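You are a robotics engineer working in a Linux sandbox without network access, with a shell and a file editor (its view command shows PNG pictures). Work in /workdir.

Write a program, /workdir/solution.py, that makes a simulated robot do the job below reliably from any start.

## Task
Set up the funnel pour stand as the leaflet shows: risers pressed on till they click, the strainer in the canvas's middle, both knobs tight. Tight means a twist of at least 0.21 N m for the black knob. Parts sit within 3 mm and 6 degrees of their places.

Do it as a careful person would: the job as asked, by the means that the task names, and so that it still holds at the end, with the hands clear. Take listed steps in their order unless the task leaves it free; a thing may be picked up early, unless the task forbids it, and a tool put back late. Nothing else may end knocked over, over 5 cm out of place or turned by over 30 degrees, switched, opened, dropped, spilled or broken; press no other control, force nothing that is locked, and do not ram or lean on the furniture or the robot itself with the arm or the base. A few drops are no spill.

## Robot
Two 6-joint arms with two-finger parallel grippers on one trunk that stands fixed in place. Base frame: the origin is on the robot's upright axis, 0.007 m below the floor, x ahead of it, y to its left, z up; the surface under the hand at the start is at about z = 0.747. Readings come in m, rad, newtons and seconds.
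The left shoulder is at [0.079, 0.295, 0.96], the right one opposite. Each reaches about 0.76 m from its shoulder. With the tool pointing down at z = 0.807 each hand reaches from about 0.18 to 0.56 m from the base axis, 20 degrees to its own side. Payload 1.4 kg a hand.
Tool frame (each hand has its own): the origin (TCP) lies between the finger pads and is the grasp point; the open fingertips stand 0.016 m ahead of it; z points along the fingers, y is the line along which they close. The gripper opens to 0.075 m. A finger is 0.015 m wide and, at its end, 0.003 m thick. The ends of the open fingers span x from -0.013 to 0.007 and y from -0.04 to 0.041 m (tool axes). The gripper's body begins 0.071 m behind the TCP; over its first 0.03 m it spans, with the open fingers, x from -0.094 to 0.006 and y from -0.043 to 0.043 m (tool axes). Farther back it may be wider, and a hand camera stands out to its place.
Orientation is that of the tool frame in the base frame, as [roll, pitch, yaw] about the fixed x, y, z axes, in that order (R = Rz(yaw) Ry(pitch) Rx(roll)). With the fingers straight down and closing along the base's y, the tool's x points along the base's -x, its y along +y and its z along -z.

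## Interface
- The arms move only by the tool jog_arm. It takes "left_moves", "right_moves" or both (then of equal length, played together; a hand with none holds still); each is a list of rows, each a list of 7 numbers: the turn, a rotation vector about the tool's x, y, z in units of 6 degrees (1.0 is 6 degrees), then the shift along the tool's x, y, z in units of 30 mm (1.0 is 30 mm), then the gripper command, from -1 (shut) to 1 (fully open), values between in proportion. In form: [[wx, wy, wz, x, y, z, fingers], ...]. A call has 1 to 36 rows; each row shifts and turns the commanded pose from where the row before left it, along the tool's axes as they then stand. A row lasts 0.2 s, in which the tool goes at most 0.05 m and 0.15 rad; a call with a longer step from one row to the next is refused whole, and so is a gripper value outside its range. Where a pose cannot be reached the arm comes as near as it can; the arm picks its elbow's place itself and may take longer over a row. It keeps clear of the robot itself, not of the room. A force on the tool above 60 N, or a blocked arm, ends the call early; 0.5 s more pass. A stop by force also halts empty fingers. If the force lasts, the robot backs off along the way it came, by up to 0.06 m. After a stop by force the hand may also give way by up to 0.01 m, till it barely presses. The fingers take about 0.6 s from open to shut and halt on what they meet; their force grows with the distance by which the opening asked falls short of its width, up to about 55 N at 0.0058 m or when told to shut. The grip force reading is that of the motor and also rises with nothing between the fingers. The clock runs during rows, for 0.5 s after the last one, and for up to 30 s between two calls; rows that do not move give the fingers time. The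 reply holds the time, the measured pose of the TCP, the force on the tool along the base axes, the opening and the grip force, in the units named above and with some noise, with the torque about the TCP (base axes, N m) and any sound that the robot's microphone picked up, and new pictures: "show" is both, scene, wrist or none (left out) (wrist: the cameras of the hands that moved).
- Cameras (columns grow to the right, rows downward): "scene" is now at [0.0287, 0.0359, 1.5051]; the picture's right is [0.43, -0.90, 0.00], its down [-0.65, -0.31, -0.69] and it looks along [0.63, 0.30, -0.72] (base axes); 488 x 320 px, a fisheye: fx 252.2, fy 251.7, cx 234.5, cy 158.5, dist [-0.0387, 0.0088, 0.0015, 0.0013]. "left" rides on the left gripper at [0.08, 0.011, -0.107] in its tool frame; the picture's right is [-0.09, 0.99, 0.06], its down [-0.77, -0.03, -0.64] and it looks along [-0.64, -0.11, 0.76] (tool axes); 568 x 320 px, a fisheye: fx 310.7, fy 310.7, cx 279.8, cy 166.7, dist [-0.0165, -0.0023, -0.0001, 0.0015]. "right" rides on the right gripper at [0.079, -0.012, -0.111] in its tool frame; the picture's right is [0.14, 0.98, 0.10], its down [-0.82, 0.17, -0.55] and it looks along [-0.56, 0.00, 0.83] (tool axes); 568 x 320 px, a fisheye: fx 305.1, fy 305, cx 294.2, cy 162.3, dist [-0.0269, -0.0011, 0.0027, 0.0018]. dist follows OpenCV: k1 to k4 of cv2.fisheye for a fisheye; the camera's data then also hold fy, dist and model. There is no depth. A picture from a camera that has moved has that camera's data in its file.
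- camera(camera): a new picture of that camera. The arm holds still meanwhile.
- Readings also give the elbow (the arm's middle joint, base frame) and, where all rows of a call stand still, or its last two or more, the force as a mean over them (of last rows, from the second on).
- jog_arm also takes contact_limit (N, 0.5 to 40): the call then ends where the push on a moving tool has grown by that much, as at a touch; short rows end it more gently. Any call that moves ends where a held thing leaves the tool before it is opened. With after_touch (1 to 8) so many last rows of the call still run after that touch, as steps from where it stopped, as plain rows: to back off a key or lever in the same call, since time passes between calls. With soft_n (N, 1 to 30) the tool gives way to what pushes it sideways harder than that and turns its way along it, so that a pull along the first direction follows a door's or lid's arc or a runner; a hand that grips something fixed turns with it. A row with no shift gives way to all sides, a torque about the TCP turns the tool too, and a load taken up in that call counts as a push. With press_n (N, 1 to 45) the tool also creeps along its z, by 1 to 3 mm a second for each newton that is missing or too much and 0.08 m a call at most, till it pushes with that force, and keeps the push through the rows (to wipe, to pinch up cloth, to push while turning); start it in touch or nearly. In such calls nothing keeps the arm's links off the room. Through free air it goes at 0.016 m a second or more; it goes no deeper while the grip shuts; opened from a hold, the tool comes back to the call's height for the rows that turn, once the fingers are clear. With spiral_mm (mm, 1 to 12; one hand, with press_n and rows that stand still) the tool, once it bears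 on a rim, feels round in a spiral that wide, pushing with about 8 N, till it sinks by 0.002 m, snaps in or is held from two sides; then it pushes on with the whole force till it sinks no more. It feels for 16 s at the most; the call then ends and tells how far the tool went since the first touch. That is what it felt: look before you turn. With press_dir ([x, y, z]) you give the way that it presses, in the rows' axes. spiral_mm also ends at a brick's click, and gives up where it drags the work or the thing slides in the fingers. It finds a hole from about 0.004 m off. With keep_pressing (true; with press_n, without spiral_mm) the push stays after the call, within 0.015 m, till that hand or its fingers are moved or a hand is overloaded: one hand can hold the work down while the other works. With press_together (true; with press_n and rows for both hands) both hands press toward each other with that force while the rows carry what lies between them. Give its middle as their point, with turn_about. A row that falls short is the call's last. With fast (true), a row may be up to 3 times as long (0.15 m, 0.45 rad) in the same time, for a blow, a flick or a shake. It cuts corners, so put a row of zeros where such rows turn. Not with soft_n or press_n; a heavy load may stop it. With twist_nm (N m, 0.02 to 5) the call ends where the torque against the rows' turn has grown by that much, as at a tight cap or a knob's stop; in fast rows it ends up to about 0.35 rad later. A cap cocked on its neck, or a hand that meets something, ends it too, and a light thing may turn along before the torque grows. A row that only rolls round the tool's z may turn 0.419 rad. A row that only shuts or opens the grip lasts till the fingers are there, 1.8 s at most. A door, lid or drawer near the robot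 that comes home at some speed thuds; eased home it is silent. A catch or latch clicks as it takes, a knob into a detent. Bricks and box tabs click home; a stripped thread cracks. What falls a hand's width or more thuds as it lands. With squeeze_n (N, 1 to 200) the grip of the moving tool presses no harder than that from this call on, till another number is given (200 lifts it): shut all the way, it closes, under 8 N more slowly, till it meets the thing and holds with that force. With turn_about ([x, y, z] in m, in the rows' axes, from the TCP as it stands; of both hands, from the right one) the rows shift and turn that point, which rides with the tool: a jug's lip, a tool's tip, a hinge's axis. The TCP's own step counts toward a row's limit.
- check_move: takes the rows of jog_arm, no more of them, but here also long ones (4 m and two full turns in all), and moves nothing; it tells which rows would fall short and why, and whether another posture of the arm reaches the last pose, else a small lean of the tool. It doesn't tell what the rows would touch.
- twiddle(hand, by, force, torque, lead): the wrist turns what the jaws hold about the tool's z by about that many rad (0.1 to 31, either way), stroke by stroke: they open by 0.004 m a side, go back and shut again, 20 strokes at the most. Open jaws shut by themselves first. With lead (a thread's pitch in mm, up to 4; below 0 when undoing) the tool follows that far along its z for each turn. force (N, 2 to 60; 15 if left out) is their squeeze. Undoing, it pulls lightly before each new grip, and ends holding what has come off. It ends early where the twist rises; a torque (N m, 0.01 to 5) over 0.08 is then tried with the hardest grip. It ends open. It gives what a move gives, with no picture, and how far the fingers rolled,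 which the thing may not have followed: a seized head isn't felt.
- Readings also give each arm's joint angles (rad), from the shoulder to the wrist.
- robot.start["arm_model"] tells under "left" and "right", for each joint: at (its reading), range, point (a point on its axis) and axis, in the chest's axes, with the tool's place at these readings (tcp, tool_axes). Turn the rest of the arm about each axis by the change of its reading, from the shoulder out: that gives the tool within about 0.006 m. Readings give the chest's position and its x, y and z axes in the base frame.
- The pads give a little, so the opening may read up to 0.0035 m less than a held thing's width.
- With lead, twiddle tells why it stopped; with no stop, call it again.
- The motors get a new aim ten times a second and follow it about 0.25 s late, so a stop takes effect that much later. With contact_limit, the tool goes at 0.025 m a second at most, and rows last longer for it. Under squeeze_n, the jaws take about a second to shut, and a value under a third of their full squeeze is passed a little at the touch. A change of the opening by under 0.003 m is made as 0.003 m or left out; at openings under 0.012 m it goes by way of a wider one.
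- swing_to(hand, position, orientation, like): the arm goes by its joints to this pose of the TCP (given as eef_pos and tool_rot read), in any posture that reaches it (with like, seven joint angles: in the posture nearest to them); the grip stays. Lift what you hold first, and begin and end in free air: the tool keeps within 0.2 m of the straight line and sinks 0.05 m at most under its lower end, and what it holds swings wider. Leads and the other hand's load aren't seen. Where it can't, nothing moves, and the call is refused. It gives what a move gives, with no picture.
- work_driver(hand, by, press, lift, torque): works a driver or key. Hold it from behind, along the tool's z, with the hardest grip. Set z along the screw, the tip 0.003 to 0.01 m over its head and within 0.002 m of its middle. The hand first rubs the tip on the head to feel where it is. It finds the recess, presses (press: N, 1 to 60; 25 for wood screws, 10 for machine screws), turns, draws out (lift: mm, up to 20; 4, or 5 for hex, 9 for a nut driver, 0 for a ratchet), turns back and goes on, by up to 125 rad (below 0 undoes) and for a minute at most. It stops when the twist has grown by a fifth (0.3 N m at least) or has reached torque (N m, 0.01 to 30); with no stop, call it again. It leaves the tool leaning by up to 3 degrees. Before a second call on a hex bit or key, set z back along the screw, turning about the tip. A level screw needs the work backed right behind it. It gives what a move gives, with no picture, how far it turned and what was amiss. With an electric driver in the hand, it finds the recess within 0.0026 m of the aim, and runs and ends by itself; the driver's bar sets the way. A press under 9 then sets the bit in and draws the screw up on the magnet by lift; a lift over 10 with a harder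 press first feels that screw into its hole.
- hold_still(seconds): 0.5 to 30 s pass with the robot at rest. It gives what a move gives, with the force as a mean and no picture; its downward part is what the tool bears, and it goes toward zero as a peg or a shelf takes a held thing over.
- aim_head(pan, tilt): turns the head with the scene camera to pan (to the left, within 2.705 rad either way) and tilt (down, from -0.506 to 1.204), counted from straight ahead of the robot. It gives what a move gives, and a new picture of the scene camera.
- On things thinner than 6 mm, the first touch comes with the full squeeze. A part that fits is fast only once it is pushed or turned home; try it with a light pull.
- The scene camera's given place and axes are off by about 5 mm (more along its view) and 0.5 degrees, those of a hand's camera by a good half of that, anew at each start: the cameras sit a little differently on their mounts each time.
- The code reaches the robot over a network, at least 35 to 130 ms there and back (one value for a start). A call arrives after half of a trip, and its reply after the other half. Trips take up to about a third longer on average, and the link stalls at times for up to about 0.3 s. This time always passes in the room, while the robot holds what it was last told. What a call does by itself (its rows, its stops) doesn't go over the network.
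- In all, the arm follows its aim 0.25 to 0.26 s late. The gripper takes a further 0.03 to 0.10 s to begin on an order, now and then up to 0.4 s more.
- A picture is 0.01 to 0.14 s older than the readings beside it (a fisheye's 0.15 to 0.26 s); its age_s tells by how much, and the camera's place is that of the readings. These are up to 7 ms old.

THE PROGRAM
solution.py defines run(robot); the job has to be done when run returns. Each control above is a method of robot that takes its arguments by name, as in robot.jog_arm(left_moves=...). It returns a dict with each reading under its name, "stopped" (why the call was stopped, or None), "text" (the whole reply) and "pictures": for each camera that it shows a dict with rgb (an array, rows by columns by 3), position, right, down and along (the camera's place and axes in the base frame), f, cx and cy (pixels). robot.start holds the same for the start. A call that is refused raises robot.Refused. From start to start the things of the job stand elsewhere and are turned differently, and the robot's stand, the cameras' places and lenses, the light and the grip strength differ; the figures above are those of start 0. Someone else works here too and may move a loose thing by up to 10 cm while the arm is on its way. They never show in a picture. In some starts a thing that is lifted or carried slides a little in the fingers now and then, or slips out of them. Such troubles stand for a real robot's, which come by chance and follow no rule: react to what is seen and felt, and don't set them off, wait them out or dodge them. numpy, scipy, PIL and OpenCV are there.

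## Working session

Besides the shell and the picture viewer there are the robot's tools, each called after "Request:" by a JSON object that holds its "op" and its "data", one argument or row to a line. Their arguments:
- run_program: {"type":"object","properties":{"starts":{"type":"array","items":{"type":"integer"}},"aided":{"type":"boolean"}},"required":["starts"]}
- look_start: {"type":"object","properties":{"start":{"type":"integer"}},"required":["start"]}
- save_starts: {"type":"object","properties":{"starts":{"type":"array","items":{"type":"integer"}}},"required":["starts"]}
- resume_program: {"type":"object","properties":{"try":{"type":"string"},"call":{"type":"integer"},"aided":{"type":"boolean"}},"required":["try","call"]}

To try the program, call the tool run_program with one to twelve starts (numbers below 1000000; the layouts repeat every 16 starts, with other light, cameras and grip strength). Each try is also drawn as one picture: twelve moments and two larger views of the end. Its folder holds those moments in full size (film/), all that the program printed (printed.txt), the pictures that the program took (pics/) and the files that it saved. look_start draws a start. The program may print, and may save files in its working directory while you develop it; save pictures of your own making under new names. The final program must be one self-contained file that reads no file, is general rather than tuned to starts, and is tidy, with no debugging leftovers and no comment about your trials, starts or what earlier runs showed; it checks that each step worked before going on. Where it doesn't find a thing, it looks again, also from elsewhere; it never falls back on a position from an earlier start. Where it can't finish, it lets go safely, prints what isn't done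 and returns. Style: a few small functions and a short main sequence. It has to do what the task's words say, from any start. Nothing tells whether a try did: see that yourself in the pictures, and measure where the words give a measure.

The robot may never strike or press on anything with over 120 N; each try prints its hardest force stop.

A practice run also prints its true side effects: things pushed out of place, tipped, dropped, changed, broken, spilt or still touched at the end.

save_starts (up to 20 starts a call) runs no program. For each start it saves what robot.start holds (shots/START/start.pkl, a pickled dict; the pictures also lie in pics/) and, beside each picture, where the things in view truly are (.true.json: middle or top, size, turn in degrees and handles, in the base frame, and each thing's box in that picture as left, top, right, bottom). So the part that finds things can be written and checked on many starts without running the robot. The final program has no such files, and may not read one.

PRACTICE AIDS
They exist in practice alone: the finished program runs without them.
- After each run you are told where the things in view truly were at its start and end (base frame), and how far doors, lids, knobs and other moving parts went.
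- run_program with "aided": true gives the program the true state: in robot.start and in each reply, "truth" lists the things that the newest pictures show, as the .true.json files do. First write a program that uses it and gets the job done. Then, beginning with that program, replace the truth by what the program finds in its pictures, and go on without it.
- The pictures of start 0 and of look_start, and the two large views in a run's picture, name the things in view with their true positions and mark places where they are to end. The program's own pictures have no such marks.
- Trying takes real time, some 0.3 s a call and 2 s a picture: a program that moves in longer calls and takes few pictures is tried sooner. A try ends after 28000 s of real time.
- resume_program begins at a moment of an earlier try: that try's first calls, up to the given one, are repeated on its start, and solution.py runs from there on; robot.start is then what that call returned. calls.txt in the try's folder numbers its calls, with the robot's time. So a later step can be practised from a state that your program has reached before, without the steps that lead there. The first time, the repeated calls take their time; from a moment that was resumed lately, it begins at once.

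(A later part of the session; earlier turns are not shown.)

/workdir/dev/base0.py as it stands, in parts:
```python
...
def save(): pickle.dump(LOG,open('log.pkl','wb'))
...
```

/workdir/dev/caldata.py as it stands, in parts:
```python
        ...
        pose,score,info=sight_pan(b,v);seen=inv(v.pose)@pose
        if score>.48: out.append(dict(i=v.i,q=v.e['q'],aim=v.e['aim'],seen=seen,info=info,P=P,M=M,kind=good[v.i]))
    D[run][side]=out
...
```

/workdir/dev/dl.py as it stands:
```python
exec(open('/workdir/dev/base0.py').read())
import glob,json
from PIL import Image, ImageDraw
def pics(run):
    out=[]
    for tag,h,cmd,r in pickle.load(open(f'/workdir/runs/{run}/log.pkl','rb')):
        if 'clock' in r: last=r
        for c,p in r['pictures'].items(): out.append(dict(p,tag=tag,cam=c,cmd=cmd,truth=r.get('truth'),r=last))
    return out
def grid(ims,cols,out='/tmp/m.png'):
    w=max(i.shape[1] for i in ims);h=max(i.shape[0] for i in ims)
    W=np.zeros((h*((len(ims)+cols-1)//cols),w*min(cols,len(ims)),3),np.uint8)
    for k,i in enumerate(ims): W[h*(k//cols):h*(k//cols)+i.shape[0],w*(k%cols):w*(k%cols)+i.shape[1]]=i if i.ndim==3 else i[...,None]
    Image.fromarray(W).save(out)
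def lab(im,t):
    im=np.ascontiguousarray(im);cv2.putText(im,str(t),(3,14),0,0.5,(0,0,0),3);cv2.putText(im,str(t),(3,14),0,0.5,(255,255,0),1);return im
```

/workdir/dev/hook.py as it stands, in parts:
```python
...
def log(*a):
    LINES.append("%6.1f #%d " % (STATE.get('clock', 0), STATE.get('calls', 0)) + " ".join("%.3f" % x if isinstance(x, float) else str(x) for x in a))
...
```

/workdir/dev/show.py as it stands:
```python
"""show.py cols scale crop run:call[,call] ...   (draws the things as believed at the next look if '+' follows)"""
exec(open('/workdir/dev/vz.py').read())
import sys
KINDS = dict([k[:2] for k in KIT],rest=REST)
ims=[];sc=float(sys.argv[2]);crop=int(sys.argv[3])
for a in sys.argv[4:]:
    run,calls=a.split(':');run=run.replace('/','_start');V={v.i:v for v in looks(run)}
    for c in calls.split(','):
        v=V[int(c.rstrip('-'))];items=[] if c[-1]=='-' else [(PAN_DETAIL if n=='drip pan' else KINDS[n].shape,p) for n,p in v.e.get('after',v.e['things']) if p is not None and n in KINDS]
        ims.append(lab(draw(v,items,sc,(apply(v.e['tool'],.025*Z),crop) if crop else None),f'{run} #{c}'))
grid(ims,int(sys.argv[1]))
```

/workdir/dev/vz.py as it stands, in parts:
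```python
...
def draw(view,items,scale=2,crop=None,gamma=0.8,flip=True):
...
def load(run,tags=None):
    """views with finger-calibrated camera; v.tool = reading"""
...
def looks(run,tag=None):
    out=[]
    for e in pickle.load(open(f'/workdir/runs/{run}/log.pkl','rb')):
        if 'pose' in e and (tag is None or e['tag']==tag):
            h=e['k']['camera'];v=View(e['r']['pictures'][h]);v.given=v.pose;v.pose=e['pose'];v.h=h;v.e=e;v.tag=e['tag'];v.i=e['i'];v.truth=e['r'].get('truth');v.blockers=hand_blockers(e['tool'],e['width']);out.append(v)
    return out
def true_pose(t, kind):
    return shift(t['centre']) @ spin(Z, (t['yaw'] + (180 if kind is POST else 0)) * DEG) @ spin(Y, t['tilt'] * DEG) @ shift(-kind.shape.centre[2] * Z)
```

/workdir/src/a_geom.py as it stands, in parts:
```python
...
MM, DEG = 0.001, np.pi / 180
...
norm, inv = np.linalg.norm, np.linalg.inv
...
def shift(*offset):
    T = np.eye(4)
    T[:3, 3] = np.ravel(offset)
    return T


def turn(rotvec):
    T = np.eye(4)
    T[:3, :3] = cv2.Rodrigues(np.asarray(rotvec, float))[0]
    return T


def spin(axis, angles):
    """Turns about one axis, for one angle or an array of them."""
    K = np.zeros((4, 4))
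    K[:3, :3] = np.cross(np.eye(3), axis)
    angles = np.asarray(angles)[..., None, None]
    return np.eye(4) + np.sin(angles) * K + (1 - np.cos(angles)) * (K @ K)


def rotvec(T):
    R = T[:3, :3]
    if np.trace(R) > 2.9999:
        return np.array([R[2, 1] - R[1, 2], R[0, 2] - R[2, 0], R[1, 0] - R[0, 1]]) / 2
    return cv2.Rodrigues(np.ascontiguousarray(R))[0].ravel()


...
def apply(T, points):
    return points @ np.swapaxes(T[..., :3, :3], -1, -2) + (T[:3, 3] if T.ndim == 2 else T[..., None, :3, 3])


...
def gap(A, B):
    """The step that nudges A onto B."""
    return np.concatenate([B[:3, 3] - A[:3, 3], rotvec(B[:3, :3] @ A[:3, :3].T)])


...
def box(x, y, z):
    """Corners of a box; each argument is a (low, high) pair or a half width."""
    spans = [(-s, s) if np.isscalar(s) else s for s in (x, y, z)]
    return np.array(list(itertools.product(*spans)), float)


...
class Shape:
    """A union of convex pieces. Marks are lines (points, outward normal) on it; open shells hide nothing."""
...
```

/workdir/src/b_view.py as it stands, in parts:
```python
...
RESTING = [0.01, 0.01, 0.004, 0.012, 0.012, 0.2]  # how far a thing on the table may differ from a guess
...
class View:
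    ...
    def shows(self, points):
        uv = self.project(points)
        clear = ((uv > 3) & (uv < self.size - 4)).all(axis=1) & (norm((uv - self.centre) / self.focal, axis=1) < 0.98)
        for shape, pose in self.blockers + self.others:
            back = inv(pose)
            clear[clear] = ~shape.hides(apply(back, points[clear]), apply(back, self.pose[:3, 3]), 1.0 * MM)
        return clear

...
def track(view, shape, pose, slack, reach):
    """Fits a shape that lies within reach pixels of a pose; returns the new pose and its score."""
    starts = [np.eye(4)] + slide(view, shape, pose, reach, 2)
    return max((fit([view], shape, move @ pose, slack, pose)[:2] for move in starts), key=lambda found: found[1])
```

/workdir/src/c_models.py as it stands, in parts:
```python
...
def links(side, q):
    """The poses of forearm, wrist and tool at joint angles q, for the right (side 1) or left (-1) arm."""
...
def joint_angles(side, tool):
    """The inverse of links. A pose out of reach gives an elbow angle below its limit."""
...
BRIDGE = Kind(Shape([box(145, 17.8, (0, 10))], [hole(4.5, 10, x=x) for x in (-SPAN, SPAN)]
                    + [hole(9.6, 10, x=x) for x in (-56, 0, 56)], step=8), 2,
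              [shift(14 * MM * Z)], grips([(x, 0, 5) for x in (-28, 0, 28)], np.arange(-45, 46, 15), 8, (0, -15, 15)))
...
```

```bash
cd /workdir && sed -i "s/aim=v.e\['aim'\]/aim=v.e.get('aim')/" dev/caldata.py; python3 dev/caldata.py | tr '\n' ' '
cat > dev/calfit.py <<'E'
exec(open('/workdir/dev/vz.py').read())
np.set_printoptions(precision=1,suppress=True,linewidth=200)
D=pickle.load(open('/workdir/dev/cal.pkl','rb'))
base=[0.015, 0.015, 0.012, 0.05, 0.03, 0.06, 0.007, 0.007, 0.007]
def solve(S,side,extra):
    sp=np.r_[base,np.array(extra)+1e-9]
    W=[np.linalg.cholesky(inv(4*inv(s['info']+np.eye(6))+np.diag([0.8*MM]*3+[0.3*DEG]*3)**2)).T for s in S]
    def res(x,raw=False):
        v=x*sp;o=[]
        for s,w in zip(S,W):
            q=s['q']+v[:6]+v[17:23]*(s['q']-[.6,.5,1.7,.6,1.57,0])
            seen=s['seen'].copy();seen[2,3]*=1+v[23]
            sh=np.array([.06,-.3*side,.96])
            T=shift(v[6:9]+sh)@turn([v[15],v[16],0])@shift(-sh)@links(side,q)[2]@s['M']@shift(v[9:12])@turn(v[12:15])@seen
            o.append(gap(T,s['P'])*1000 if raw else w@gap(T,s['P']))
        return np.array(o) if raw else np.concatenate([x]+o)
    r=least_squares(res,np.zeros(len(sp)));J=r.jac
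    return 2*r.cost+np.linalg.slogdet(J.T@J)[1],r.fun[len(sp):].std(),r.x*sp*1000,res(r.x,True)
def E(t=0,r=0,b=0,s=0,f=0): return [t]*3+[r]*3+[b]*2+[s]*6+[f]
M=dict(none=E(),trans=E(t=.003),rot=E(r=.012),base=E(b=.012),scale=E(s=.01),f=E(f=.01),tr=E(t=.003,r=.012),trb=E(t=.003,r=.012,b=.012),all=E(.003,.012,.012,.01,.01))
if __name__=='__main__':
  print(list(M));T=[]
  for run in D:
    for side,S in D[run].items():
        if len(S)<4: continue
        R=[solve(S,side,e) for e in M.values()];T.append([r[0] for r in R]);print(run,side,len(S),np.array(T[-1]).round(),R[6][2][9:15])
  print(np.mean(T,0))
E
python3 dev/calfit.py
```

```text
011_start3 [5, 5] 013_start11 [14, 14] 013_start3 [14, 14] 013_start4 [14, 14] 013_start5 [14, 14] 013_start6 [14, 14] 013_start9 [14, 14] 019_start1 [5, 3] 019_start13 [5, 5] 019_start3 [5, 5] 020_start1 [5, 5] 020_start2 [5, 8] 020_start3 [14, 8] 020_start7 [11, 5] ['none', 'trans', 'rot', 'base', 'scale', 'f', 'tr', 'trb', 'all']
011_start3 1 5 [116. 103. 102. 115. 115. 118. 105. 106. 112.] [ 1.4  0.1  0.6  6.1  1.5 -0.8]
011_start3 -1 5 [ 98.  96.  95.  87.  91. 100.  96.  90.  91.] [ 1.   0.2 -2.2 -7.9 -4.1 -6. ]
013_start11 1 14 [106. 117. 117.  95. 115. 109. 121. 111. 121.] [ 0.1  1.4 -0.1  3.7 -0.6 -1.3]
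013_start11 -1 14 [ 87.  93.  94.  86.  90.  90.  98.  97. 103.] [-0.6  1.1 -1.1  0.7  2.9  2.1]
013_start3 1 14 [474. 418. 477. 448. 435. 445. 417. 411. 411.] [ 0.2 -0.   5.6  6.9  0.8  1.9]
013_start3 -1 14 [108. 104. 104. 100. 110. 110. 108. 104. 114.] [-0.5  0.9 -0.9 -1.2  3.3  2.2]
013_start4 1 14 [110. 106. 105. 105. 114. 112. 110. 112. 123.] [ 0.5  0.8 -0.6 -1.4 -3.5 -1.3]
013_start4 -1 14 [188. 174. 196. 186. 148. 189. 177. 179. 159.] [-1.2 -3.   3.5 -2.7  3.   4.1]
013_start5 1 14 [ 96.  99.  99.  92. 101.  98. 104. 103. 112.] [ 0.2  0.9 -0.7 -0.5 -2.1 -1.2]
013_start5 -1 14 [116. 110. 115. 102. 103. 118. 115. 108. 110.] [ 0.4  1.9 -1.6  1.  -1.2  3.8]
013_start6 1 14 [117. 127. 125. 114. 130. 118. 131. 129. 140.] [ 0.4  0.7 -0.6  3.  -1.1 -5.1]
013_start6 -1 14 [ 94.  97.  97.  93.  96.  93. 101. 101. 107.] [-0.2  1.6  0.2  2.6  1.8  1.7]
013_start9 1 14 [116. 118. 122.  99. 127. 113. 120. 110. 124.] [ 0.8  0.   2.   1.9 -3.9 -3.3]
013_start9 -1 14 [ 94. 100. 101.  91. 105.  94. 106. 106. 118.] [-0.1  0.7  0.3  0.3  0.5 -0.5]
019_start1 1 5 [58. 63. 64. 58. 67. 59. 66. 64. 71.] [-0.5 -0.1 -1.4 -1.   4.8  0.6]
019_start13 1 5 [49. 52. 53. 47. 53. 51. 55. 55. 62.] [-0.   0.7 -1.7 -3.3  0.5 -0.2]
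019_start13 -1 5 [54. 57. 59. 53. 57. 56. 61. 61. 68.] [ 0.7  0.8 -1.9 -1.8 -1.6  0.9]
019_start3 1 5 [283. 227. 249. 249. 221. 282. 226. 221. 215.] [ 0.  -1.7  7.1  9.3 -4.6 -2. ]
019_start3 -1 5 [48. 52. 55. 49. 54. 47. 55. 56. 63.] [ 0.2  0.7 -2.8 -0.5 -0.7 -2.5]
020_start1 1 5 [57. 64. 65. 57. 66. 58. 67. 65. 72.] [-0.8 -0.1 -1.5 -1.4  3.9  0.6]
020_start1 -1 5 [54. 59. 59. 52. 60. 56. 63. 62. 69.] [-0.4  0.7 -0.3  0.1  3.   2.1]
020_start2 1 5 [47. 51. 52. 46. 53. 48. 55. 56. 63.] [-0.2  1.2 -0.4  0.2 -0.5 -3. ]
020_start2 -1 8 [59. 66. 67. 61. 70. 59. 69. 72. 81.] [ 0.3 -0.8 -1.4 -3.6 -0.5 -4.1]
020_start3 1 14 [2475. 2035. 2163. 1665. 1078. 2276. 2021. 1475.  854.] [-1.6 -2.2 -7.1 -0.1  8.5 13.7]
020_start3 -1 8 [57. 60. 65. 59. 65. 58. 64. 65. 74.] [-0.3  0.5 -2.9 -1.5  0.4 -0.6]
020_start7 1 11 [57. 66. 66. 58. 68. 60. 70. 71. 81.] [ 0.3  0.9 -1.2  0.6 -0.4 -2.3]
020_start7 -1 5 [56. 58. 58. 54. 62. 54. 61. 61. 67.] [-0.5  0.3  0.7 -1.4  4.1  2.2]
[195.4 176.9 186.1 160.1 142.8 187.8 179.4 157.6 140.2]
```

```bash
cd /workdir && cat > /tmp/c.py <<'E'
__name__='y'
exec(open('/workdir/dev/calfit.py').read().split("if __name__")[0])
for run,side in (('020_start3',1),('013_start4',-1)):
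    S=D[run][side];r=solve(S,side,M['none']);print(run,r[2][:9])
    for s,e in zip(S,r[3]):
        tool=s['P']@inv(s['seen'])@inv(s['M']);T=links(side,s['q'])[2];w=lambda T:apply(T,np.array([-.044,0,-.1663]))
        R=spin(Z,-side*s['q'][0])[:3,:3]
        print(s['i'],s['q'].round(1),'wrist',(R@(w(tool)-w(T))*1000).round(),'rot',(R@gap(T,tool)[3:]*1000).round())
E
python3 /tmp/c.py
```

```text
020_start3 [ 11.8  17.3 -18.2 126.9  15.9  44.5  21.7   3.6  -0.3]
6 [0.5 1.  0.8 1.3 1.1 1.6] wrist [ 2.  0. -4.] rot [ -5. 108. -17.]
8 [ 1.1  1.   0.8  1.4  2.1 -1.6] wrist [ -0. -16.  -5.] rot [-24.  60. -38.]
10 [ 0.5  0.3  2.3 -0.2  1.1  1.6] wrist [ 10. -13.  -9.] rot [ 17. 105. -27.]
12 [ 1.   0.3  2.3 -0.2  2.1 -1.6] wrist [  2. -18. -10.] rot [  8.  73. -32.]
14 [ 0.8  0.5  1.6  0.8  1.6 -0. ] wrist [  6. -15.  -5.] rot [ -4.  94. -42.]
64 [0.6 1.2 0.6 1.2 1.6 0.9] wrist [-1.  7. -5.] rot [ -1.  99. -14.]
67 [0.6 1.3 0.6 1.2 1.6 0.9] wrist [-2. 14. -3.] rot [ -9.  99. -11.]
70 [0.6 1.3 0.6 1.2 1.6 0.9] wrist [-1. 12. -5.] rot [ -9. 104. -14.]
254 [ 0.9  0.9  1.2  0.9  1.6 -0.9] wrist [  6. -17.  -5.] rot [ -9. 100. -43.]
257 [ 0.9  0.9  1.3  0.9  1.6 -1. ] wrist [  6. -17.  -4.] rot [-10. 102. -40.]
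260 [ 0.9  0.9  1.3  0.8  1.5 -1. ] wrist [  6. -18.  -3.] rot [ -9.  97. -44.]
312 [0.9 1.  0.9 1.1 1.6 1.6] wrist [  5. -17.  -4.] rot [ -7.  94. -47.]
315 [0.9 1.1 1.  1.  1.6 1.6] wrist [  5. -17.  -5.] rot [ -8.  95. -45.]
318 [0.9 1.1 1.  1.  1.6 1.6] wrist [  5. -16.  -5.] rot [ -7.  97. -44.]
013_start4 [ -0.4  15.9   5.4 -45.2  26.7  43.6 -10.9  -4.1  11. ]
37 [ 0.9  1.1  0.7  1.2  2.3 -1.7] wrist [-2. -7.  1.] rot [ 15. -61.  41.]
39 [0.3 0.9 1.1 0.9 1.  1.3] wrist [-7. -6.  3.] rot [17. -6. 40.]
41 [ 0.7  0.4  2.2 -0.3  1.9 -1.8] wrist [-5. -9.  7.] rot [-10. -35.  48.]
43 [ 0.3  0.5  2.3 -0.6  1.   1.9] wrist [-10.  -6.   7.] rot [ -9. -12.  39.]
45 [ 0.3  1.1  0.7  1.3  1.1 -0.4] wrist [-7. -8.  1.] rot [ 19. -16.  42.]
47 [ 0.9  0.7  1.5  0.6  2.2 -0.5] wrist [-4. -8.  1.] rot [ 11. -59.  44.]
49 [ 0.4  0.8  1.2  0.8  1.3 -1.7] wrist [-7. -7.  4.] rot [ 11. -23.  49.]
51 [0.9 1.2 0.6 1.4 2.3 0.3] wrist [ -2. -10.  -3.] rot [ 33. -66.  41.]
53 [ 0.9  0.7  1.6  0.4  2.3 -1.7] wrist [ -0. -13.   2.] rot [ 13. -50.  38.]
55 [0.6 0.4 2.  0.1 1.6 0.7] wrist [ -8. -10.   4.] rot [  3. -38.  47.]
57 [0.1 1.3 0.5 1.4 0.6 0.5] wrist [ -5. -13.  -4.] rot [28.  7.  4.]
59 [0.6 0.8 1.1 1.  1.7 0.4] wrist [-6. -7.  1.] rot [ 14. -38.  52.]
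61 [0.8 0.8 1.1 0.9 1.9 1.8] wrist [-2. -9.  1.] rot [ 17. -43.  52.]
63 [ 0.8  1.   0.8  1.2  2.  -1.1] wrist [-3. -7.  2.] rot [  6. -48.  40.]
```

```bash
cd /workdir && cat > /tmp/c.py <<'E'
__name__='y'
exec(open('/workdir/dev/calfit.py').read().split("if __name__")[0])
np.set_printoptions(precision=2)
for run,side in (('020_start3',1),('013_start3',1)):
    S=D[run][side];L={e['i']:e for e in pickle.load(open(f'runs/{run}/log.pkl','rb'))}
    for s in S:
        if s['i'] in (257,260,315,318): continue
        tool=s['P']@inv(s['seen'])@inv(s['M']);T=links(side,s['q'])[2]
        r=L[s['i']-1]['r'];j=np.delete(r['right_joint angles'],2)
        print(s['i'],s['q'],'tcp',(gap(T,tool)*1000).round(),((j-s['q'])*1000).round() if s['i']<9 else '')
E
python3 /tmp/c.py
```

```text
6 [0.51 0.97 0.83 1.32 1.06 1.56] tcp [ -8.  -5.  -4. -57.  92. -17.] [ 5.  2. -0.  1. -2.  2.]
8 [ 1.05  1.04  0.76  1.37  2.08 -1.56] tcp [ 10. -20.  -1. -64.   9. -38.] [ 4. -1.  2. -2.  2. -2.]
10 [ 0.52  0.31  2.34 -0.19  1.06  1.55] tcp [  9. -10. -15. -38. 100. -27.] 
12 [ 1.05  0.31  2.32 -0.18  2.09 -1.56] tcp [ 12. -18. -16. -59.  43. -32.] 
14 [ 0.79  0.51  1.6   0.77  1.58 -0.01] tcp [  4. -18.  -4. -70.  64. -42.] 
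64 [0.63 1.18 0.64 1.2  1.56 0.86] tcp [-18.  -4.  -4. -59.  80. -14.] 
67 [0.6  1.26 0.55 1.22 1.57 0.87] tcp [-22.  -0.  -2. -63.  77. -11.] 
70 [0.6  1.28 0.57 1.19 1.57 0.86] tcp [-21.  -1.  -3. -66.  81. -14.] 
254 [ 0.91  0.87  1.24  0.91  1.57 -0.95] tcp [  6. -21.  -4. -84.  54. -43.] 
312 [0.87 1.03 0.93 1.08 1.56 1.61] tcp [  9. -19.  -6. -76.  56. -47.] 
7 [0.37 0.74 1.41 0.86 0.81 1.74] tcp [  9.  -9.  -6. -52. 111. -31.] [-0.  1. -2.  3. -0. -3.]
10 [ 1.18  0.8   1.37  0.88  2.34 -1.75] tcp [ 13. -21.  -7. -48.  -1. -31.] 
12 [0.58 0.86 0.97 1.29 1.23 0.05] tcp [ -3.  -9.   1. -72.  73. -26.] 
14 [ 0.44  0.37  2.47 -0.5   0.91  1.74] tcp [ 11.  -7. -16. -35. 111. -22.] 
17 [ 1.12  0.37  2.47 -0.5   2.22 -1.75] tcp [ 16. -16. -17. -52.  46. -26.] 
19 [1.03 0.34 2.06 0.28 2.   0.05] tcp [  7. -19.  -8. -64.  49. -37.] 
21 [ 1.23  0.97  1.06  1.23  2.4  -0.35] tcp [ 16. -17.   1. -59.   7. -33.] 
23 [ 0.45  1.06  0.76  1.38  1.06 -1.66] tcp [-16.  -1.  -1. -68.  87. -10.] 
25 [0.97 1.01 0.7  1.42 1.83 1.5 ] tcp [  9. -20.  -6. -77.  42. -42.] 
27 [ 0.5   0.39  1.97  0.31  1.15 -1.33] tcp [ -1. -14. -12. -50. 100. -40.] 
29 [0.44 0.46 1.89 0.45 0.95 0.55] tcp [  4.  -9.  -5. -49.  97. -29.] 
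31 [0.34 0.96 1.06 1.23 0.73 0.93] tcp [ -2.   0.   0. -56. 102.  -5.] 
33 [0.95 0.46 1.74 0.58 1.8  1.49] tcp [  9. -20. -12. -67.  57. -41.] 
35 [ 1.05  1.    0.77  1.37  2.09 -1.57] tcp [  8. -17.  -1. -71.  -6. -38.] 
```

```bash
cd /workdir && cat > /tmp/c.py <<'E'
__name__='y'
exec(open('/workdir/dev/calfit.py').read().split("if __name__")[0])
np.set_printoptions(precision=2)
o=[]
for run,side in (('020_start3',1),('013_start3',1)):
    S=D[run][side];L={e['i']:e for e in pickle.load(open(f'runs/{run}/log.pkl','rb'))}
    for s in S:
        if s['i'] in (257,260,315,318): continue
        tool=s['P']@inv(s['seen'])@inv(s['M']);T=links(side,s['q'])[2];w=lambda T:apply(T,np.array([-.044,0,-.1663]))
        R=spin(Z,-side*s['q'][0])[:3,:3];dq=(joint_angles(side,tool)-s['q'])*1000
        r=L[s['i']-1]['r']
        o.append((s['q'][0],s['i'],s['q'][:3],w(T),(R@(w(tool)-w(T))*1000).round(),np.r_[dq[0],dq[1:4].sum(),dq[4:]].round(),r['right_wrist_force']))
for x in sorted(o,key=lambda x:x[0]):print(*x[1:])
E
python3 /tmp/c.py; ls runs/020_start3/film
```

```text
31 [0.34 0.96 1.06] [ 0.51 -0.14  0.98] [ 7.  2. -2.] [  5. 101.  16.  19.] [-11.1, -0.9, 0.1]
7 [0.37 0.74 1.41] [ 0.47 -0.14  1.  ] [ 11. -11.  -3.] [-24. 116.   9.   9.] [-8.1, -3.5, 0.9]
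14 [0.44 0.37 2.47] [ 0.33 -0.17  0.94] [ 12. -10.  -9.] [-34. 115. -18.   1.] [4.8, 4.1, -3.6]
29 [0.44 0.46 1.89] [ 0.4  -0.14  1.  ] [10. -9. -5.] [-23. 105.   5.   6.] [-6.8, -1.4, -0.6]
23 [0.45 1.06 0.76] [ 0.51 -0.08  1.02] [ 2. 10. -2.] [19. 91. 20. 36.] [-12.2, -4.4, -0.7]
27 [0.5  0.39 1.97] [ 0.38 -0.12  1.01] [  9. -10.  -6.] [-27. 106.   3.  13.] [6.8, 3.6, -1.5]
6 [0.51 0.97 0.83] [ 0.49 -0.06  1.03] [ 2.  0. -4.] [ 1. 98.  4. 21.] [-12.0, -6.2, -1.3]
10 [0.52 0.31 2.34] [ 0.33 -0.14  0.97] [ 10. -13.  -9.] [-40. 106. -19.  -1.] [4.6, 3.3, -3.6]
12 [0.58 0.86 0.97] [ 0.46 -0.04  1.05] [ 7. -4. -3.] [-8. 94. 20. 20.] [-9.2, -4.9, -1.4]
70 [0.6  1.28 0.57] [ 0.5  -0.    0.95] [-1. 12. -5.] [ 22. 104.  10.  35.] [2.0, 1.3, 3.6]
67 [0.6  1.26 0.55] [0.5  0.   0.97] [-2. 14. -3.] [ 26. 100.  10.  37.] [-12.4, -6.9, 0.1]
64 [0.63 1.18 0.64] [0.48 0.01 0.99] [-1.  7. -5.] [14. 99.  2. 28.] [-10.6, -7.4, 0.7]
14 [0.79 0.51 1.6 ] [ 0.35 -0.01  1.05] [  6. -15.  -5.] [-36.  94.   7.   5.] [-7.0, -5.6, -0.7]
312 [0.87 1.03 0.93] [0.39 0.08 0.98] [  5. -17.  -4.] [-34.  94.   9.  12.] [-8.4, -9.5, 0.7]
254 [0.91 0.87 1.24] [0.35 0.07 0.98] [  6. -17.  -5.] [-36.  99.  11.   6.] [-5.8, -7.2, 1.8]
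33 [0.95 0.46 1.74] [0.29 0.02 1.03] [  3. -18.  -7.] [-46.  87.  -7.  -3.] [5.6, 6.4, 0.4]
25 [0.97 1.01 0.7 ] [0.34 0.11 1.05] [  3. -18.  -7.] [-36.  89.  10.   6.] [6.0, 9.0, 0.2]
19 [1.03 0.34 2.06] [0.24 0.   1.  ] [  2. -16.  -6.] [-46.  78. -11.  -6.] [-3.3, -5.6, 0.9]
35 [1.05 1.   0.77] [0.31 0.13 1.04] [  1. -11.  -6.] [-22.  68.  40.  19.] [-4.6, -11.4, -0.7]
12 [1.05 0.31 2.32] [ 0.22 -0.02  0.97] [  2. -18. -10.] [-56.  64. -19. -17.] [0.5, -3.4, 3.4]
8 [1.05 1.04 0.76] [0.31 0.13 1.02] [ -0. -16.  -5.] [-32.  63.  25.   8.] [1.2, 3.0, 1.0]
17 [1.12 0.37 2.47] [ 0.19 -0.03  0.94] [  0. -21.  -9.] [-69.  53. -42. -24.] [-2.3, -4.6, 3.8]
10 [1.18 0.8  1.37] [0.23 0.12 0.98] [ -6. -18.  -9.] [-41.  33.  19. -16.] [3.0, 8.3, -1.2]
21 [1.23 0.97 1.06] [0.22 0.15 0.98] [ -1. -21.  -4.] [-45.  47.  17. -14.] [-0.8, -6.1, 2.1]
00_0s.png
01_33s.png
02_66s.png
03_101s.png
04_130s.png
05_169s.png
06_226s.png
07_283s.png
08_335s.png
09_413s.png
10_511s.png
11_627s.png
```

```bash
cd /workdir && sed -n 64,72p runs/020_start3/calls.txt | tr '\n' ' '; python3 -c "
from PIL import Image
a=[Image.open('runs/020_start3/film/'+f) for f in ('01_33s.png','05_169s.png','06_226s.png')]
w,h=a[0].size;m=Image.new('RGB',(w*3,h))
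for i,x in enumerate(a):m.paste(x,(i*w,0))
m.save('/tmp/m.png');print(w,h)"
```

```text
64 165.8 s camera 65 167.4 s jog_arm 66 168.9 s jog_arm 67 168.9 s camera 68 170.4 s jog_arm 69 172.0 s jog_arm 70 172.1 s camera 71 173.7 s jog_arm 72 175.1 s jog_arm 640 400
```

View /tmp/m.png

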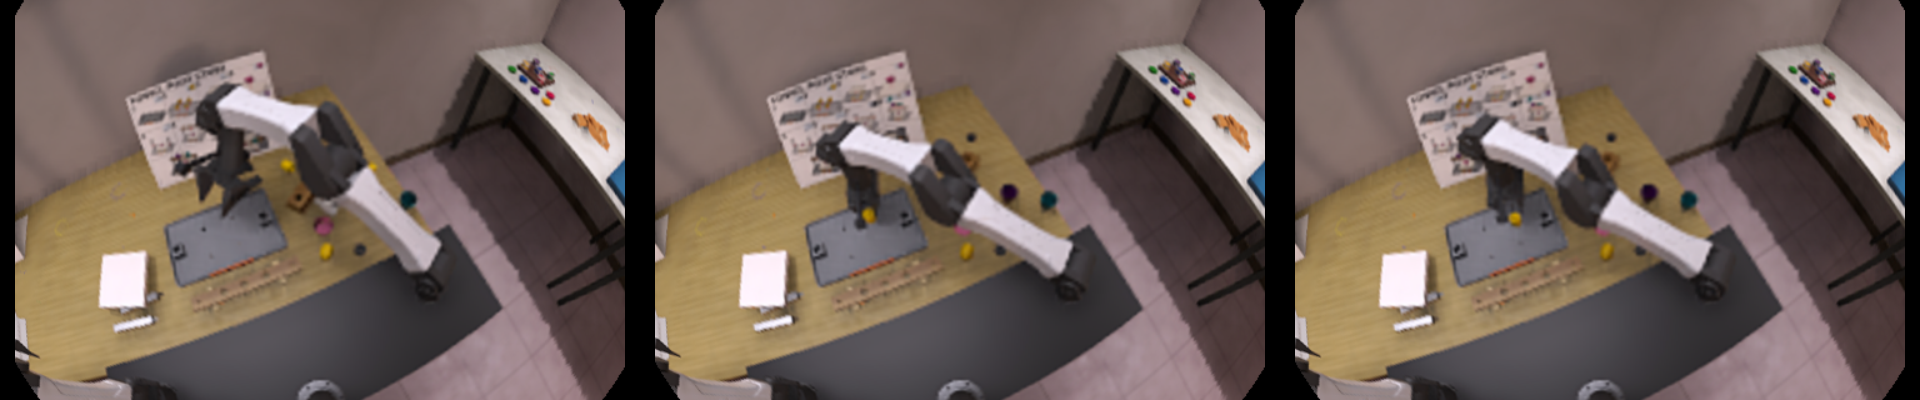

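```bash
cd /workdir && cat > /tmp/c.py <<'E'
__name__='y'
exec(open('/workdir/dev/calfit.py').read().split("if __name__")[0])
np.set_printoptions(precision=0)
for run in D:
  if run[:3] not in('013','020'):continue
  for side,S in D[run].items():
    r=solve(S,side,M['none']);e=np.array([gap(links(side,s['q'])[2],s['P']@inv(s['seen'])@inv(s['M']))*1000 for s in S])
    print(run[2:],side,r[2][:9],'tcp',e.mean(0),'sd',e.std(0)[:3],'res %.1f'%abs(r[3][:,:3]).max())
E
python3 /tmp/c.py | tr -s ' '
```

```text
3_start11 1 [ 7. 5. 2. -38. 27. -8. -9. -0. 1.] tcp [ -5. 5. 1. 0. -46. 6.] sd [2. 1. 3.] res 2.5
3_start11 -1 [-10. -8. 18. -42. -18. 31. -6. 1. 2.] tcp [ -4. -0. 1. -27. -22. 36.] sd [3. 2. 3.] res 1.8
3_start3 1 [ 6. -0. 4. 102. 8. 47. 23. -0. -2.] tcp [ 6. -13. -6. -59. 63. -29.] sd [8. 7. 6.] res 14.6
3_start3 -1 [ 2. -6. 3. -18. 26. 28. -4. 0. 0.] tcp [ -2. -1. 2. 9. -26. 26.] sd [2. 2. 3.] res 3.5
3_start4 1 [11. 2. -0. 15. 1. 63. 5. -8. -0.] tcp [ 1. -5. -1. 10. 29. -37.] sd [2. 2. 2.] res 2.6
3_start4 -1 [ -0. 16. 5. -45. 27. 44. -11. -4. 11.] tcp [ -5. -4. 3. -15. -31. 41.] sd [2. 3. 5.] res 8.5
3_start5 1 [ -5. -9. 19. -7. -17. 21. 1. -4. -2.] tcp [ -1. -5. -2. 13. 19. -16.] sd [2. 1. 3.] res 2.7
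3_start5 -1 [ -21. -10. 16. 2. -29. -113. 1. -5. -2.] tcp [ 0. 0. -2. 25. -1. -74.] sd [4. 3. 2.] res 2.5
3_start6 1 [ -6. 4. 9. -3. 11. -80. -4. 5. 0.] tcp [ -1. 0. -4. -46. -40. 39.] sd [2. 2. 3.] res 3.6
3_start6 -1 [ -3. -12. 20. -43. -21. 23. -6. 3. 1.] tcp [ -3. 1. 2. -25. -26. 19.] sd [2. 2. 4.] res 2.4
3_start9 1 [ -7. -0. 12. -6. -12. 30. 1. -3. 1.] tcp [ -0. -4. -2. 13. 12. -26.] sd [2. 2. 3.] res 2.8
3_start9 -1 [-16. -5. 8. 17. -15. 26. 2. -2. -2.] tcp [ 0. 4. -3. -8. 27. 30.] sd [2. 1. 3.] res 3.2
0_start1 1 [ -4. 2. 2. -76. -9. -94. -16. 1. 1.] tcp [ -8. 9. 5. 15. -95. 70.] sd [4. 4. 6.] res 1.3
0_start1 -1 [-7. 4. 5. 54. 5. 18. 13. -0. -1.] tcp [ 5. 8. -6. 46. 47. 23.] sd [2. 2. 5.] res 1.6
0_start2 1 [ 5. 8. -8. -32. 5. -48. -8. -3. 1.] tcp [ -4. 3. 4. -13. -39. 35.] sd [1. 3. 3.] res 1.4
0_start2 -1 [-6. 7. -2. 48. 1. 52. 9. -0. 1.] tcp [ 3. 7. -4. 3. 55. 45.] sd [2. 3. 4.] res 1.6
0_start3 1 [ 12. 17. -18. 127. 16. 45. 22. 4. -0.] tcp [ 1. -14. -5. -69. 63. -33.] sd [12. 8. 4.] res 18.6
0_start3 -1 [ 2. -2. 5. -19. 30. 28. -5. -2. 2.] tcp [ -1. -1. 2. 15. -27. 29.] sd [3. 2. 2.] res 1.8
0_start7 1 [ 2. 7. -4. -26. 6. -22. -7. -2. 2.] tcp [ -2. 0. 2. -5. -28. 17.] sd [1. 2. 2.] res 1.4
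0_start7 -1 [ 5. 8. 1. -55. 15. 35. -13. 4. 4.] tcp [ -6. -3. 5. -28. -35. 31.] sd [2. 2. 3.] res 1.9
```

```bash
cd /workdir && python3 - <<'E'
import pickle
L={e['i']:e for e in pickle.load(open('runs/020_start3/log.pkl','rb'))}
for i in (5,7,63,66,253,311):
    r=L[i]['r'];print(i,r['chest position'],r['chest axes'][0],r['right_elbow'],r['right_joint angles'],r['right_eef_pos'],[ (t['centre'],t['yaw']) for t in L[i+1]['r']['truth'] if t['name']=='drip pan'])
E
```

```text
5 [-0.0001, -0.0002, 0.96] [1.0, 0.0, 0.0] [0.268, -0.1821, 1.1079] [0.517, 0.977, 0.0, 0.834, 1.325, 1.063, 1.56] [0.4289, 0.0464, 0.9101] [([0.42, 0.065, 0.758], -91.0)]
7 [-0.0001, -0.0002, 0.96] [1.0, 0.0, 0.0] [0.1819, -0.0851, 1.0941] [1.056, 1.037, 0.0, 0.759, 1.372, 2.082, -1.562] [0.4078, 0.0709, 0.9007] [([0.42, 0.065, 0.758], -91.0)]
63 [-0.0001, -0.0002, 0.96] [1.0, 0.0, 0.0] [0.2741, -0.1439, 1.06] [0.63, 1.182, 0.0, 0.637, 1.204, 1.56, 0.857] [0.4568, 0.032, 0.8162] [([0.42, 0.065, 0.758], -91.0)]
66 [-0.0001, -0.0002, 0.96] [1.0, 0.0, 0.0] [0.2842, -0.1459, 1.0398] [0.6, 1.264, 0.0, 0.552, 1.216, 1.576, 0.869] [0.4719, 0.022, 0.7965] [([0.42, 0.065, 0.758], -91.0)]
253 [-0.0001, -0.0002, 0.96] [1.0, 0.0, 0.0] [0.1952, -0.1251, 1.1309] [0.915, 0.867, 0.0, 1.237, 0.911, 1.573, -0.948] [0.3736, 0.0479, 0.816] [([0.42, 0.065, 0.758], -91.0)]
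311 [-0.0001, -0.0002, 0.96] [1.0, 0.0, 0.0] [0.2199, -0.1119, 1.0959] [0.866, 1.031, 0.0, 0.932, 1.084, 1.56, 1.611] [0.3621, 0.1259, 0.8188] [([0.42, 0.065, 0.758], -91.0)]
```

```bash
cd /workdir && cat > /tmp/c.py <<'E'
exec(open('/workdir/dev/vz.py').read())
np.set_printoptions(precision=3,suppress=True,linewidth=200)
v={v.i:v for v in looks('020_start2')}[76];T=v.e['tool'];th=dict(v.e['things'])
for t in v.truth:
    if t['name'] in('oak bridge','drip pan'):print(t)
print({t['name'] for t in v.truth})
print(th['bridge'][:3,3],rotvec(th['bridge'])/DEG,th['drip pan'][:3,3])
for p in [(0,0,0),(-94,0,-60),(-94,43,-71),(-94,-43,-71),(-94,0,-100),(-74,15,-65),(-41.7,15,-27.4)]: print(p,apply(T,np.array(p)*MM))
E
python3 /tmp/c.py; python3 dev/show.py 1 3 0 020/2:76-
```

```text
{'name': 'drip pan', 'centre': [0.591, 0.04, 0.766], 'size': [0.31, 0.19, 0.034], 'yaw': 88.0, 'tilt': 0, 'foot_top_z': [0.749, 0.783]}
{'name': 'oak bridge', 'centre': [0.417, -0.072, 0.768], 'size': [0.29, 0.036, 0.01], 'yaw': 76.0, 'tilt': 0, 'foot_top_z': [0.763, 0.773]}
{'teal funnel', 'wooden trestle', 'black knob', 'white funnel', 'pink strainer', 'primed canvas', 'oak bridge', 'drip pan', 'yellow riser', 'square post', 'purple funnel'}
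[ 0.423 -0.074  0.757] [-0.015 -0.022 76.008] [0.59  0.041 0.747]
(0, 0, 0) [0.547 0.082 0.793]
(-94, 0, -60) [0.467 0.007 0.777]
(-94, 43, -71) [ 0.491 -0.029  0.787]
(-94, -43, -71) [0.432 0.034 0.785]
(-94, 0, -100) [ 0.447 -0.01   0.808]
(-74, 15, -65) [0.485 0.004 0.794]
(-41.7, 15, -27.4) [0.521 0.038 0.787]
```

View /tmp/m.png

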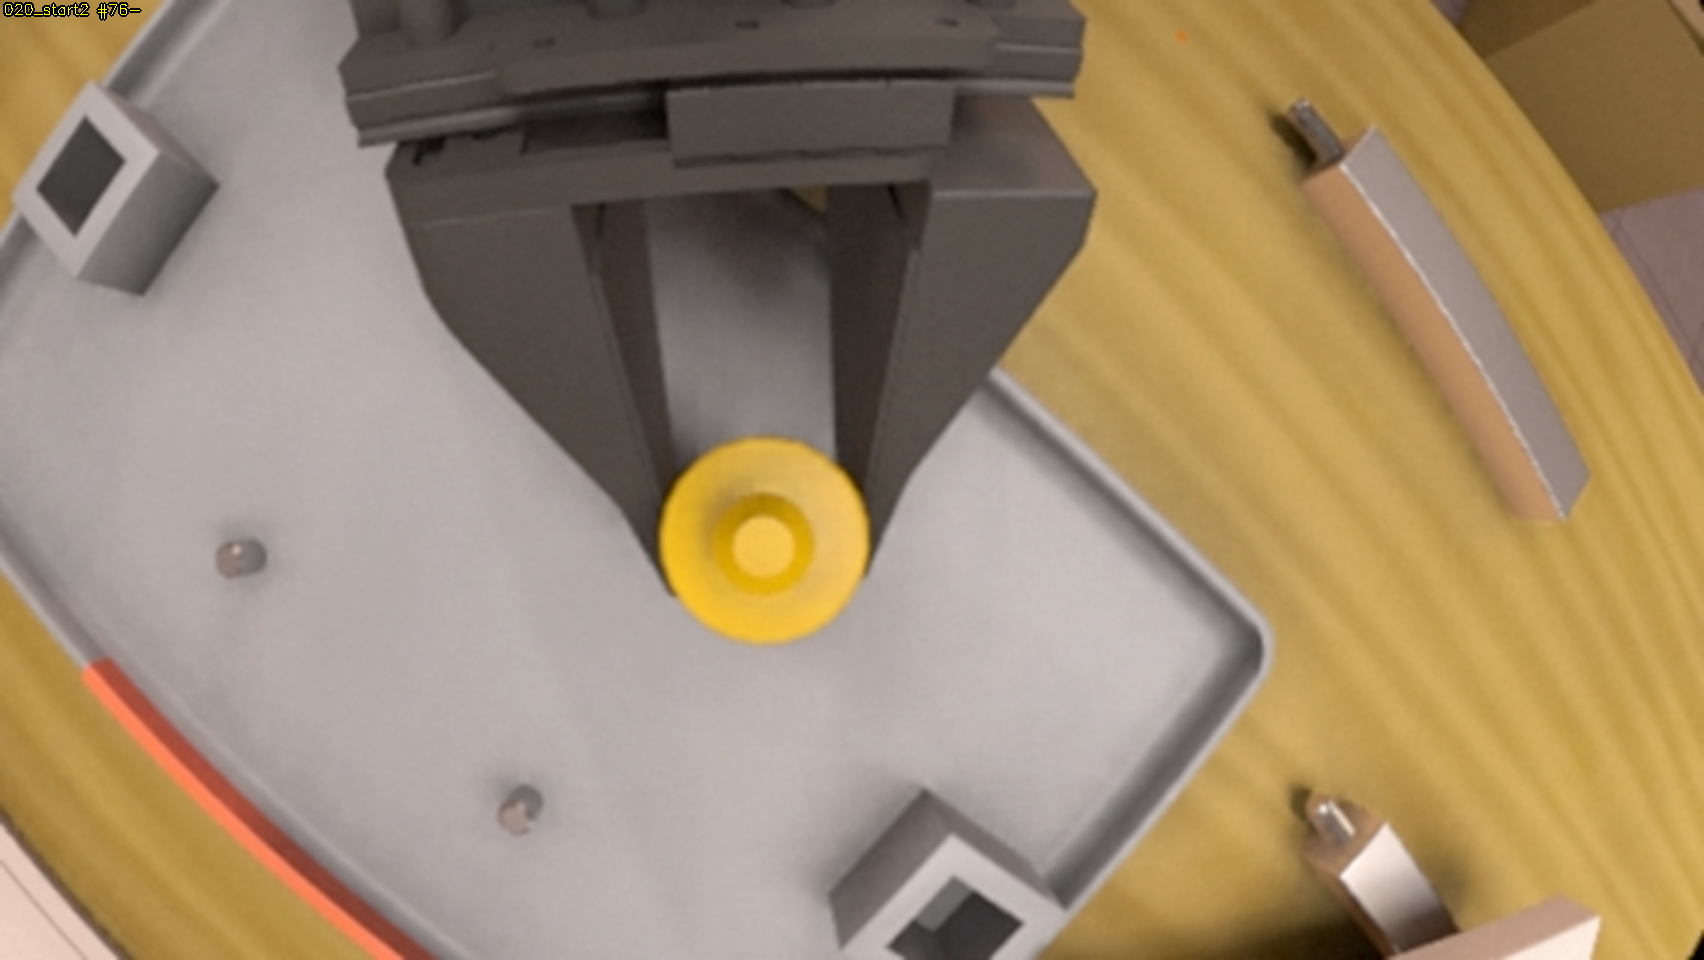

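```bash
cd /workdir && cat > /tmp/c.py <<'E'
exec(open('/workdir/dev/vz.py').read())
v={v.i:v for v in looks('020_start2')}[76]
print([t for t in v.truth if 'trestle' in t['name']])
V={v.i:v for v in looks('020_start3')};ims=[]
print({t['name'] for v in V.values() for t in v.truth})
TR=Shape([box(90,6,(0,14))]+[box((s*90-5,s*90+5),28,(0,14)) for s in(-1,1)]+[box((s*90-5,s*90+5),(k*24-4,k*24+4),(14,22)) for s in(-1,1) for k in (-1,1)],step=2)
for i in (21,24):
    v=V[i];B=true_pose([t for t in v.truth if 'bridge' in t['name']][0],BRIDGE);B,s=track(v,BRIDGE.shape,B,RESTING,20)
    for sg in (-1,1):
        p=apply(B,np.array([sg*.09,0,0]))
        if v.shows(p[None])[0]: ims+=[draw(v,x,4,(p,55)) for x in ([(TR,B@shift(0,0,-.014))],[])]
grid(ims,4)
E
python3 /tmp/c.py; cat dev/reach.py | head -12
```

```text
[{'name': 'wooden trestle', 'centre': [0.43, -0.064, 0.756], 'size': [0.192, 0.06, 0.014], 'yaw': -96.0, 'tilt': 0, 'foot_top_z': [0.749, 0.763]}]
{'oak bridge', 'black knob', 'yellow riser', 'drip pan', 'funnel stand', 'wooden trestle', 'white funnel', 'primed canvas', 'pink strainer', 'teal funnel', 'square post', 'purple funnel'}
exec(open('/workdir/dev/vz.py').read())
def things(s):
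    T={}
    for f in glob.glob(f'/workdir/shots/{s}/**/*.true.json',recursive=True):
        d=json.load(open(f));d=d if isinstance(d,list) else d.get('things',d)
        for t in d: T[(t['name'],tuple(t['centre']))]=t
    return list(T.values())
def ok(side,T): return np.isfinite(strain(joint_angles(side,T)))
if __name__=='__main__':
  for s in range(16):
    T=things(s);P=[tpose(t) for t in T if t['name']=='drip pan'][0]@shift(0,0,-.017)
    o=f'{s:2d} {P[:2,3].round(2)} '
```

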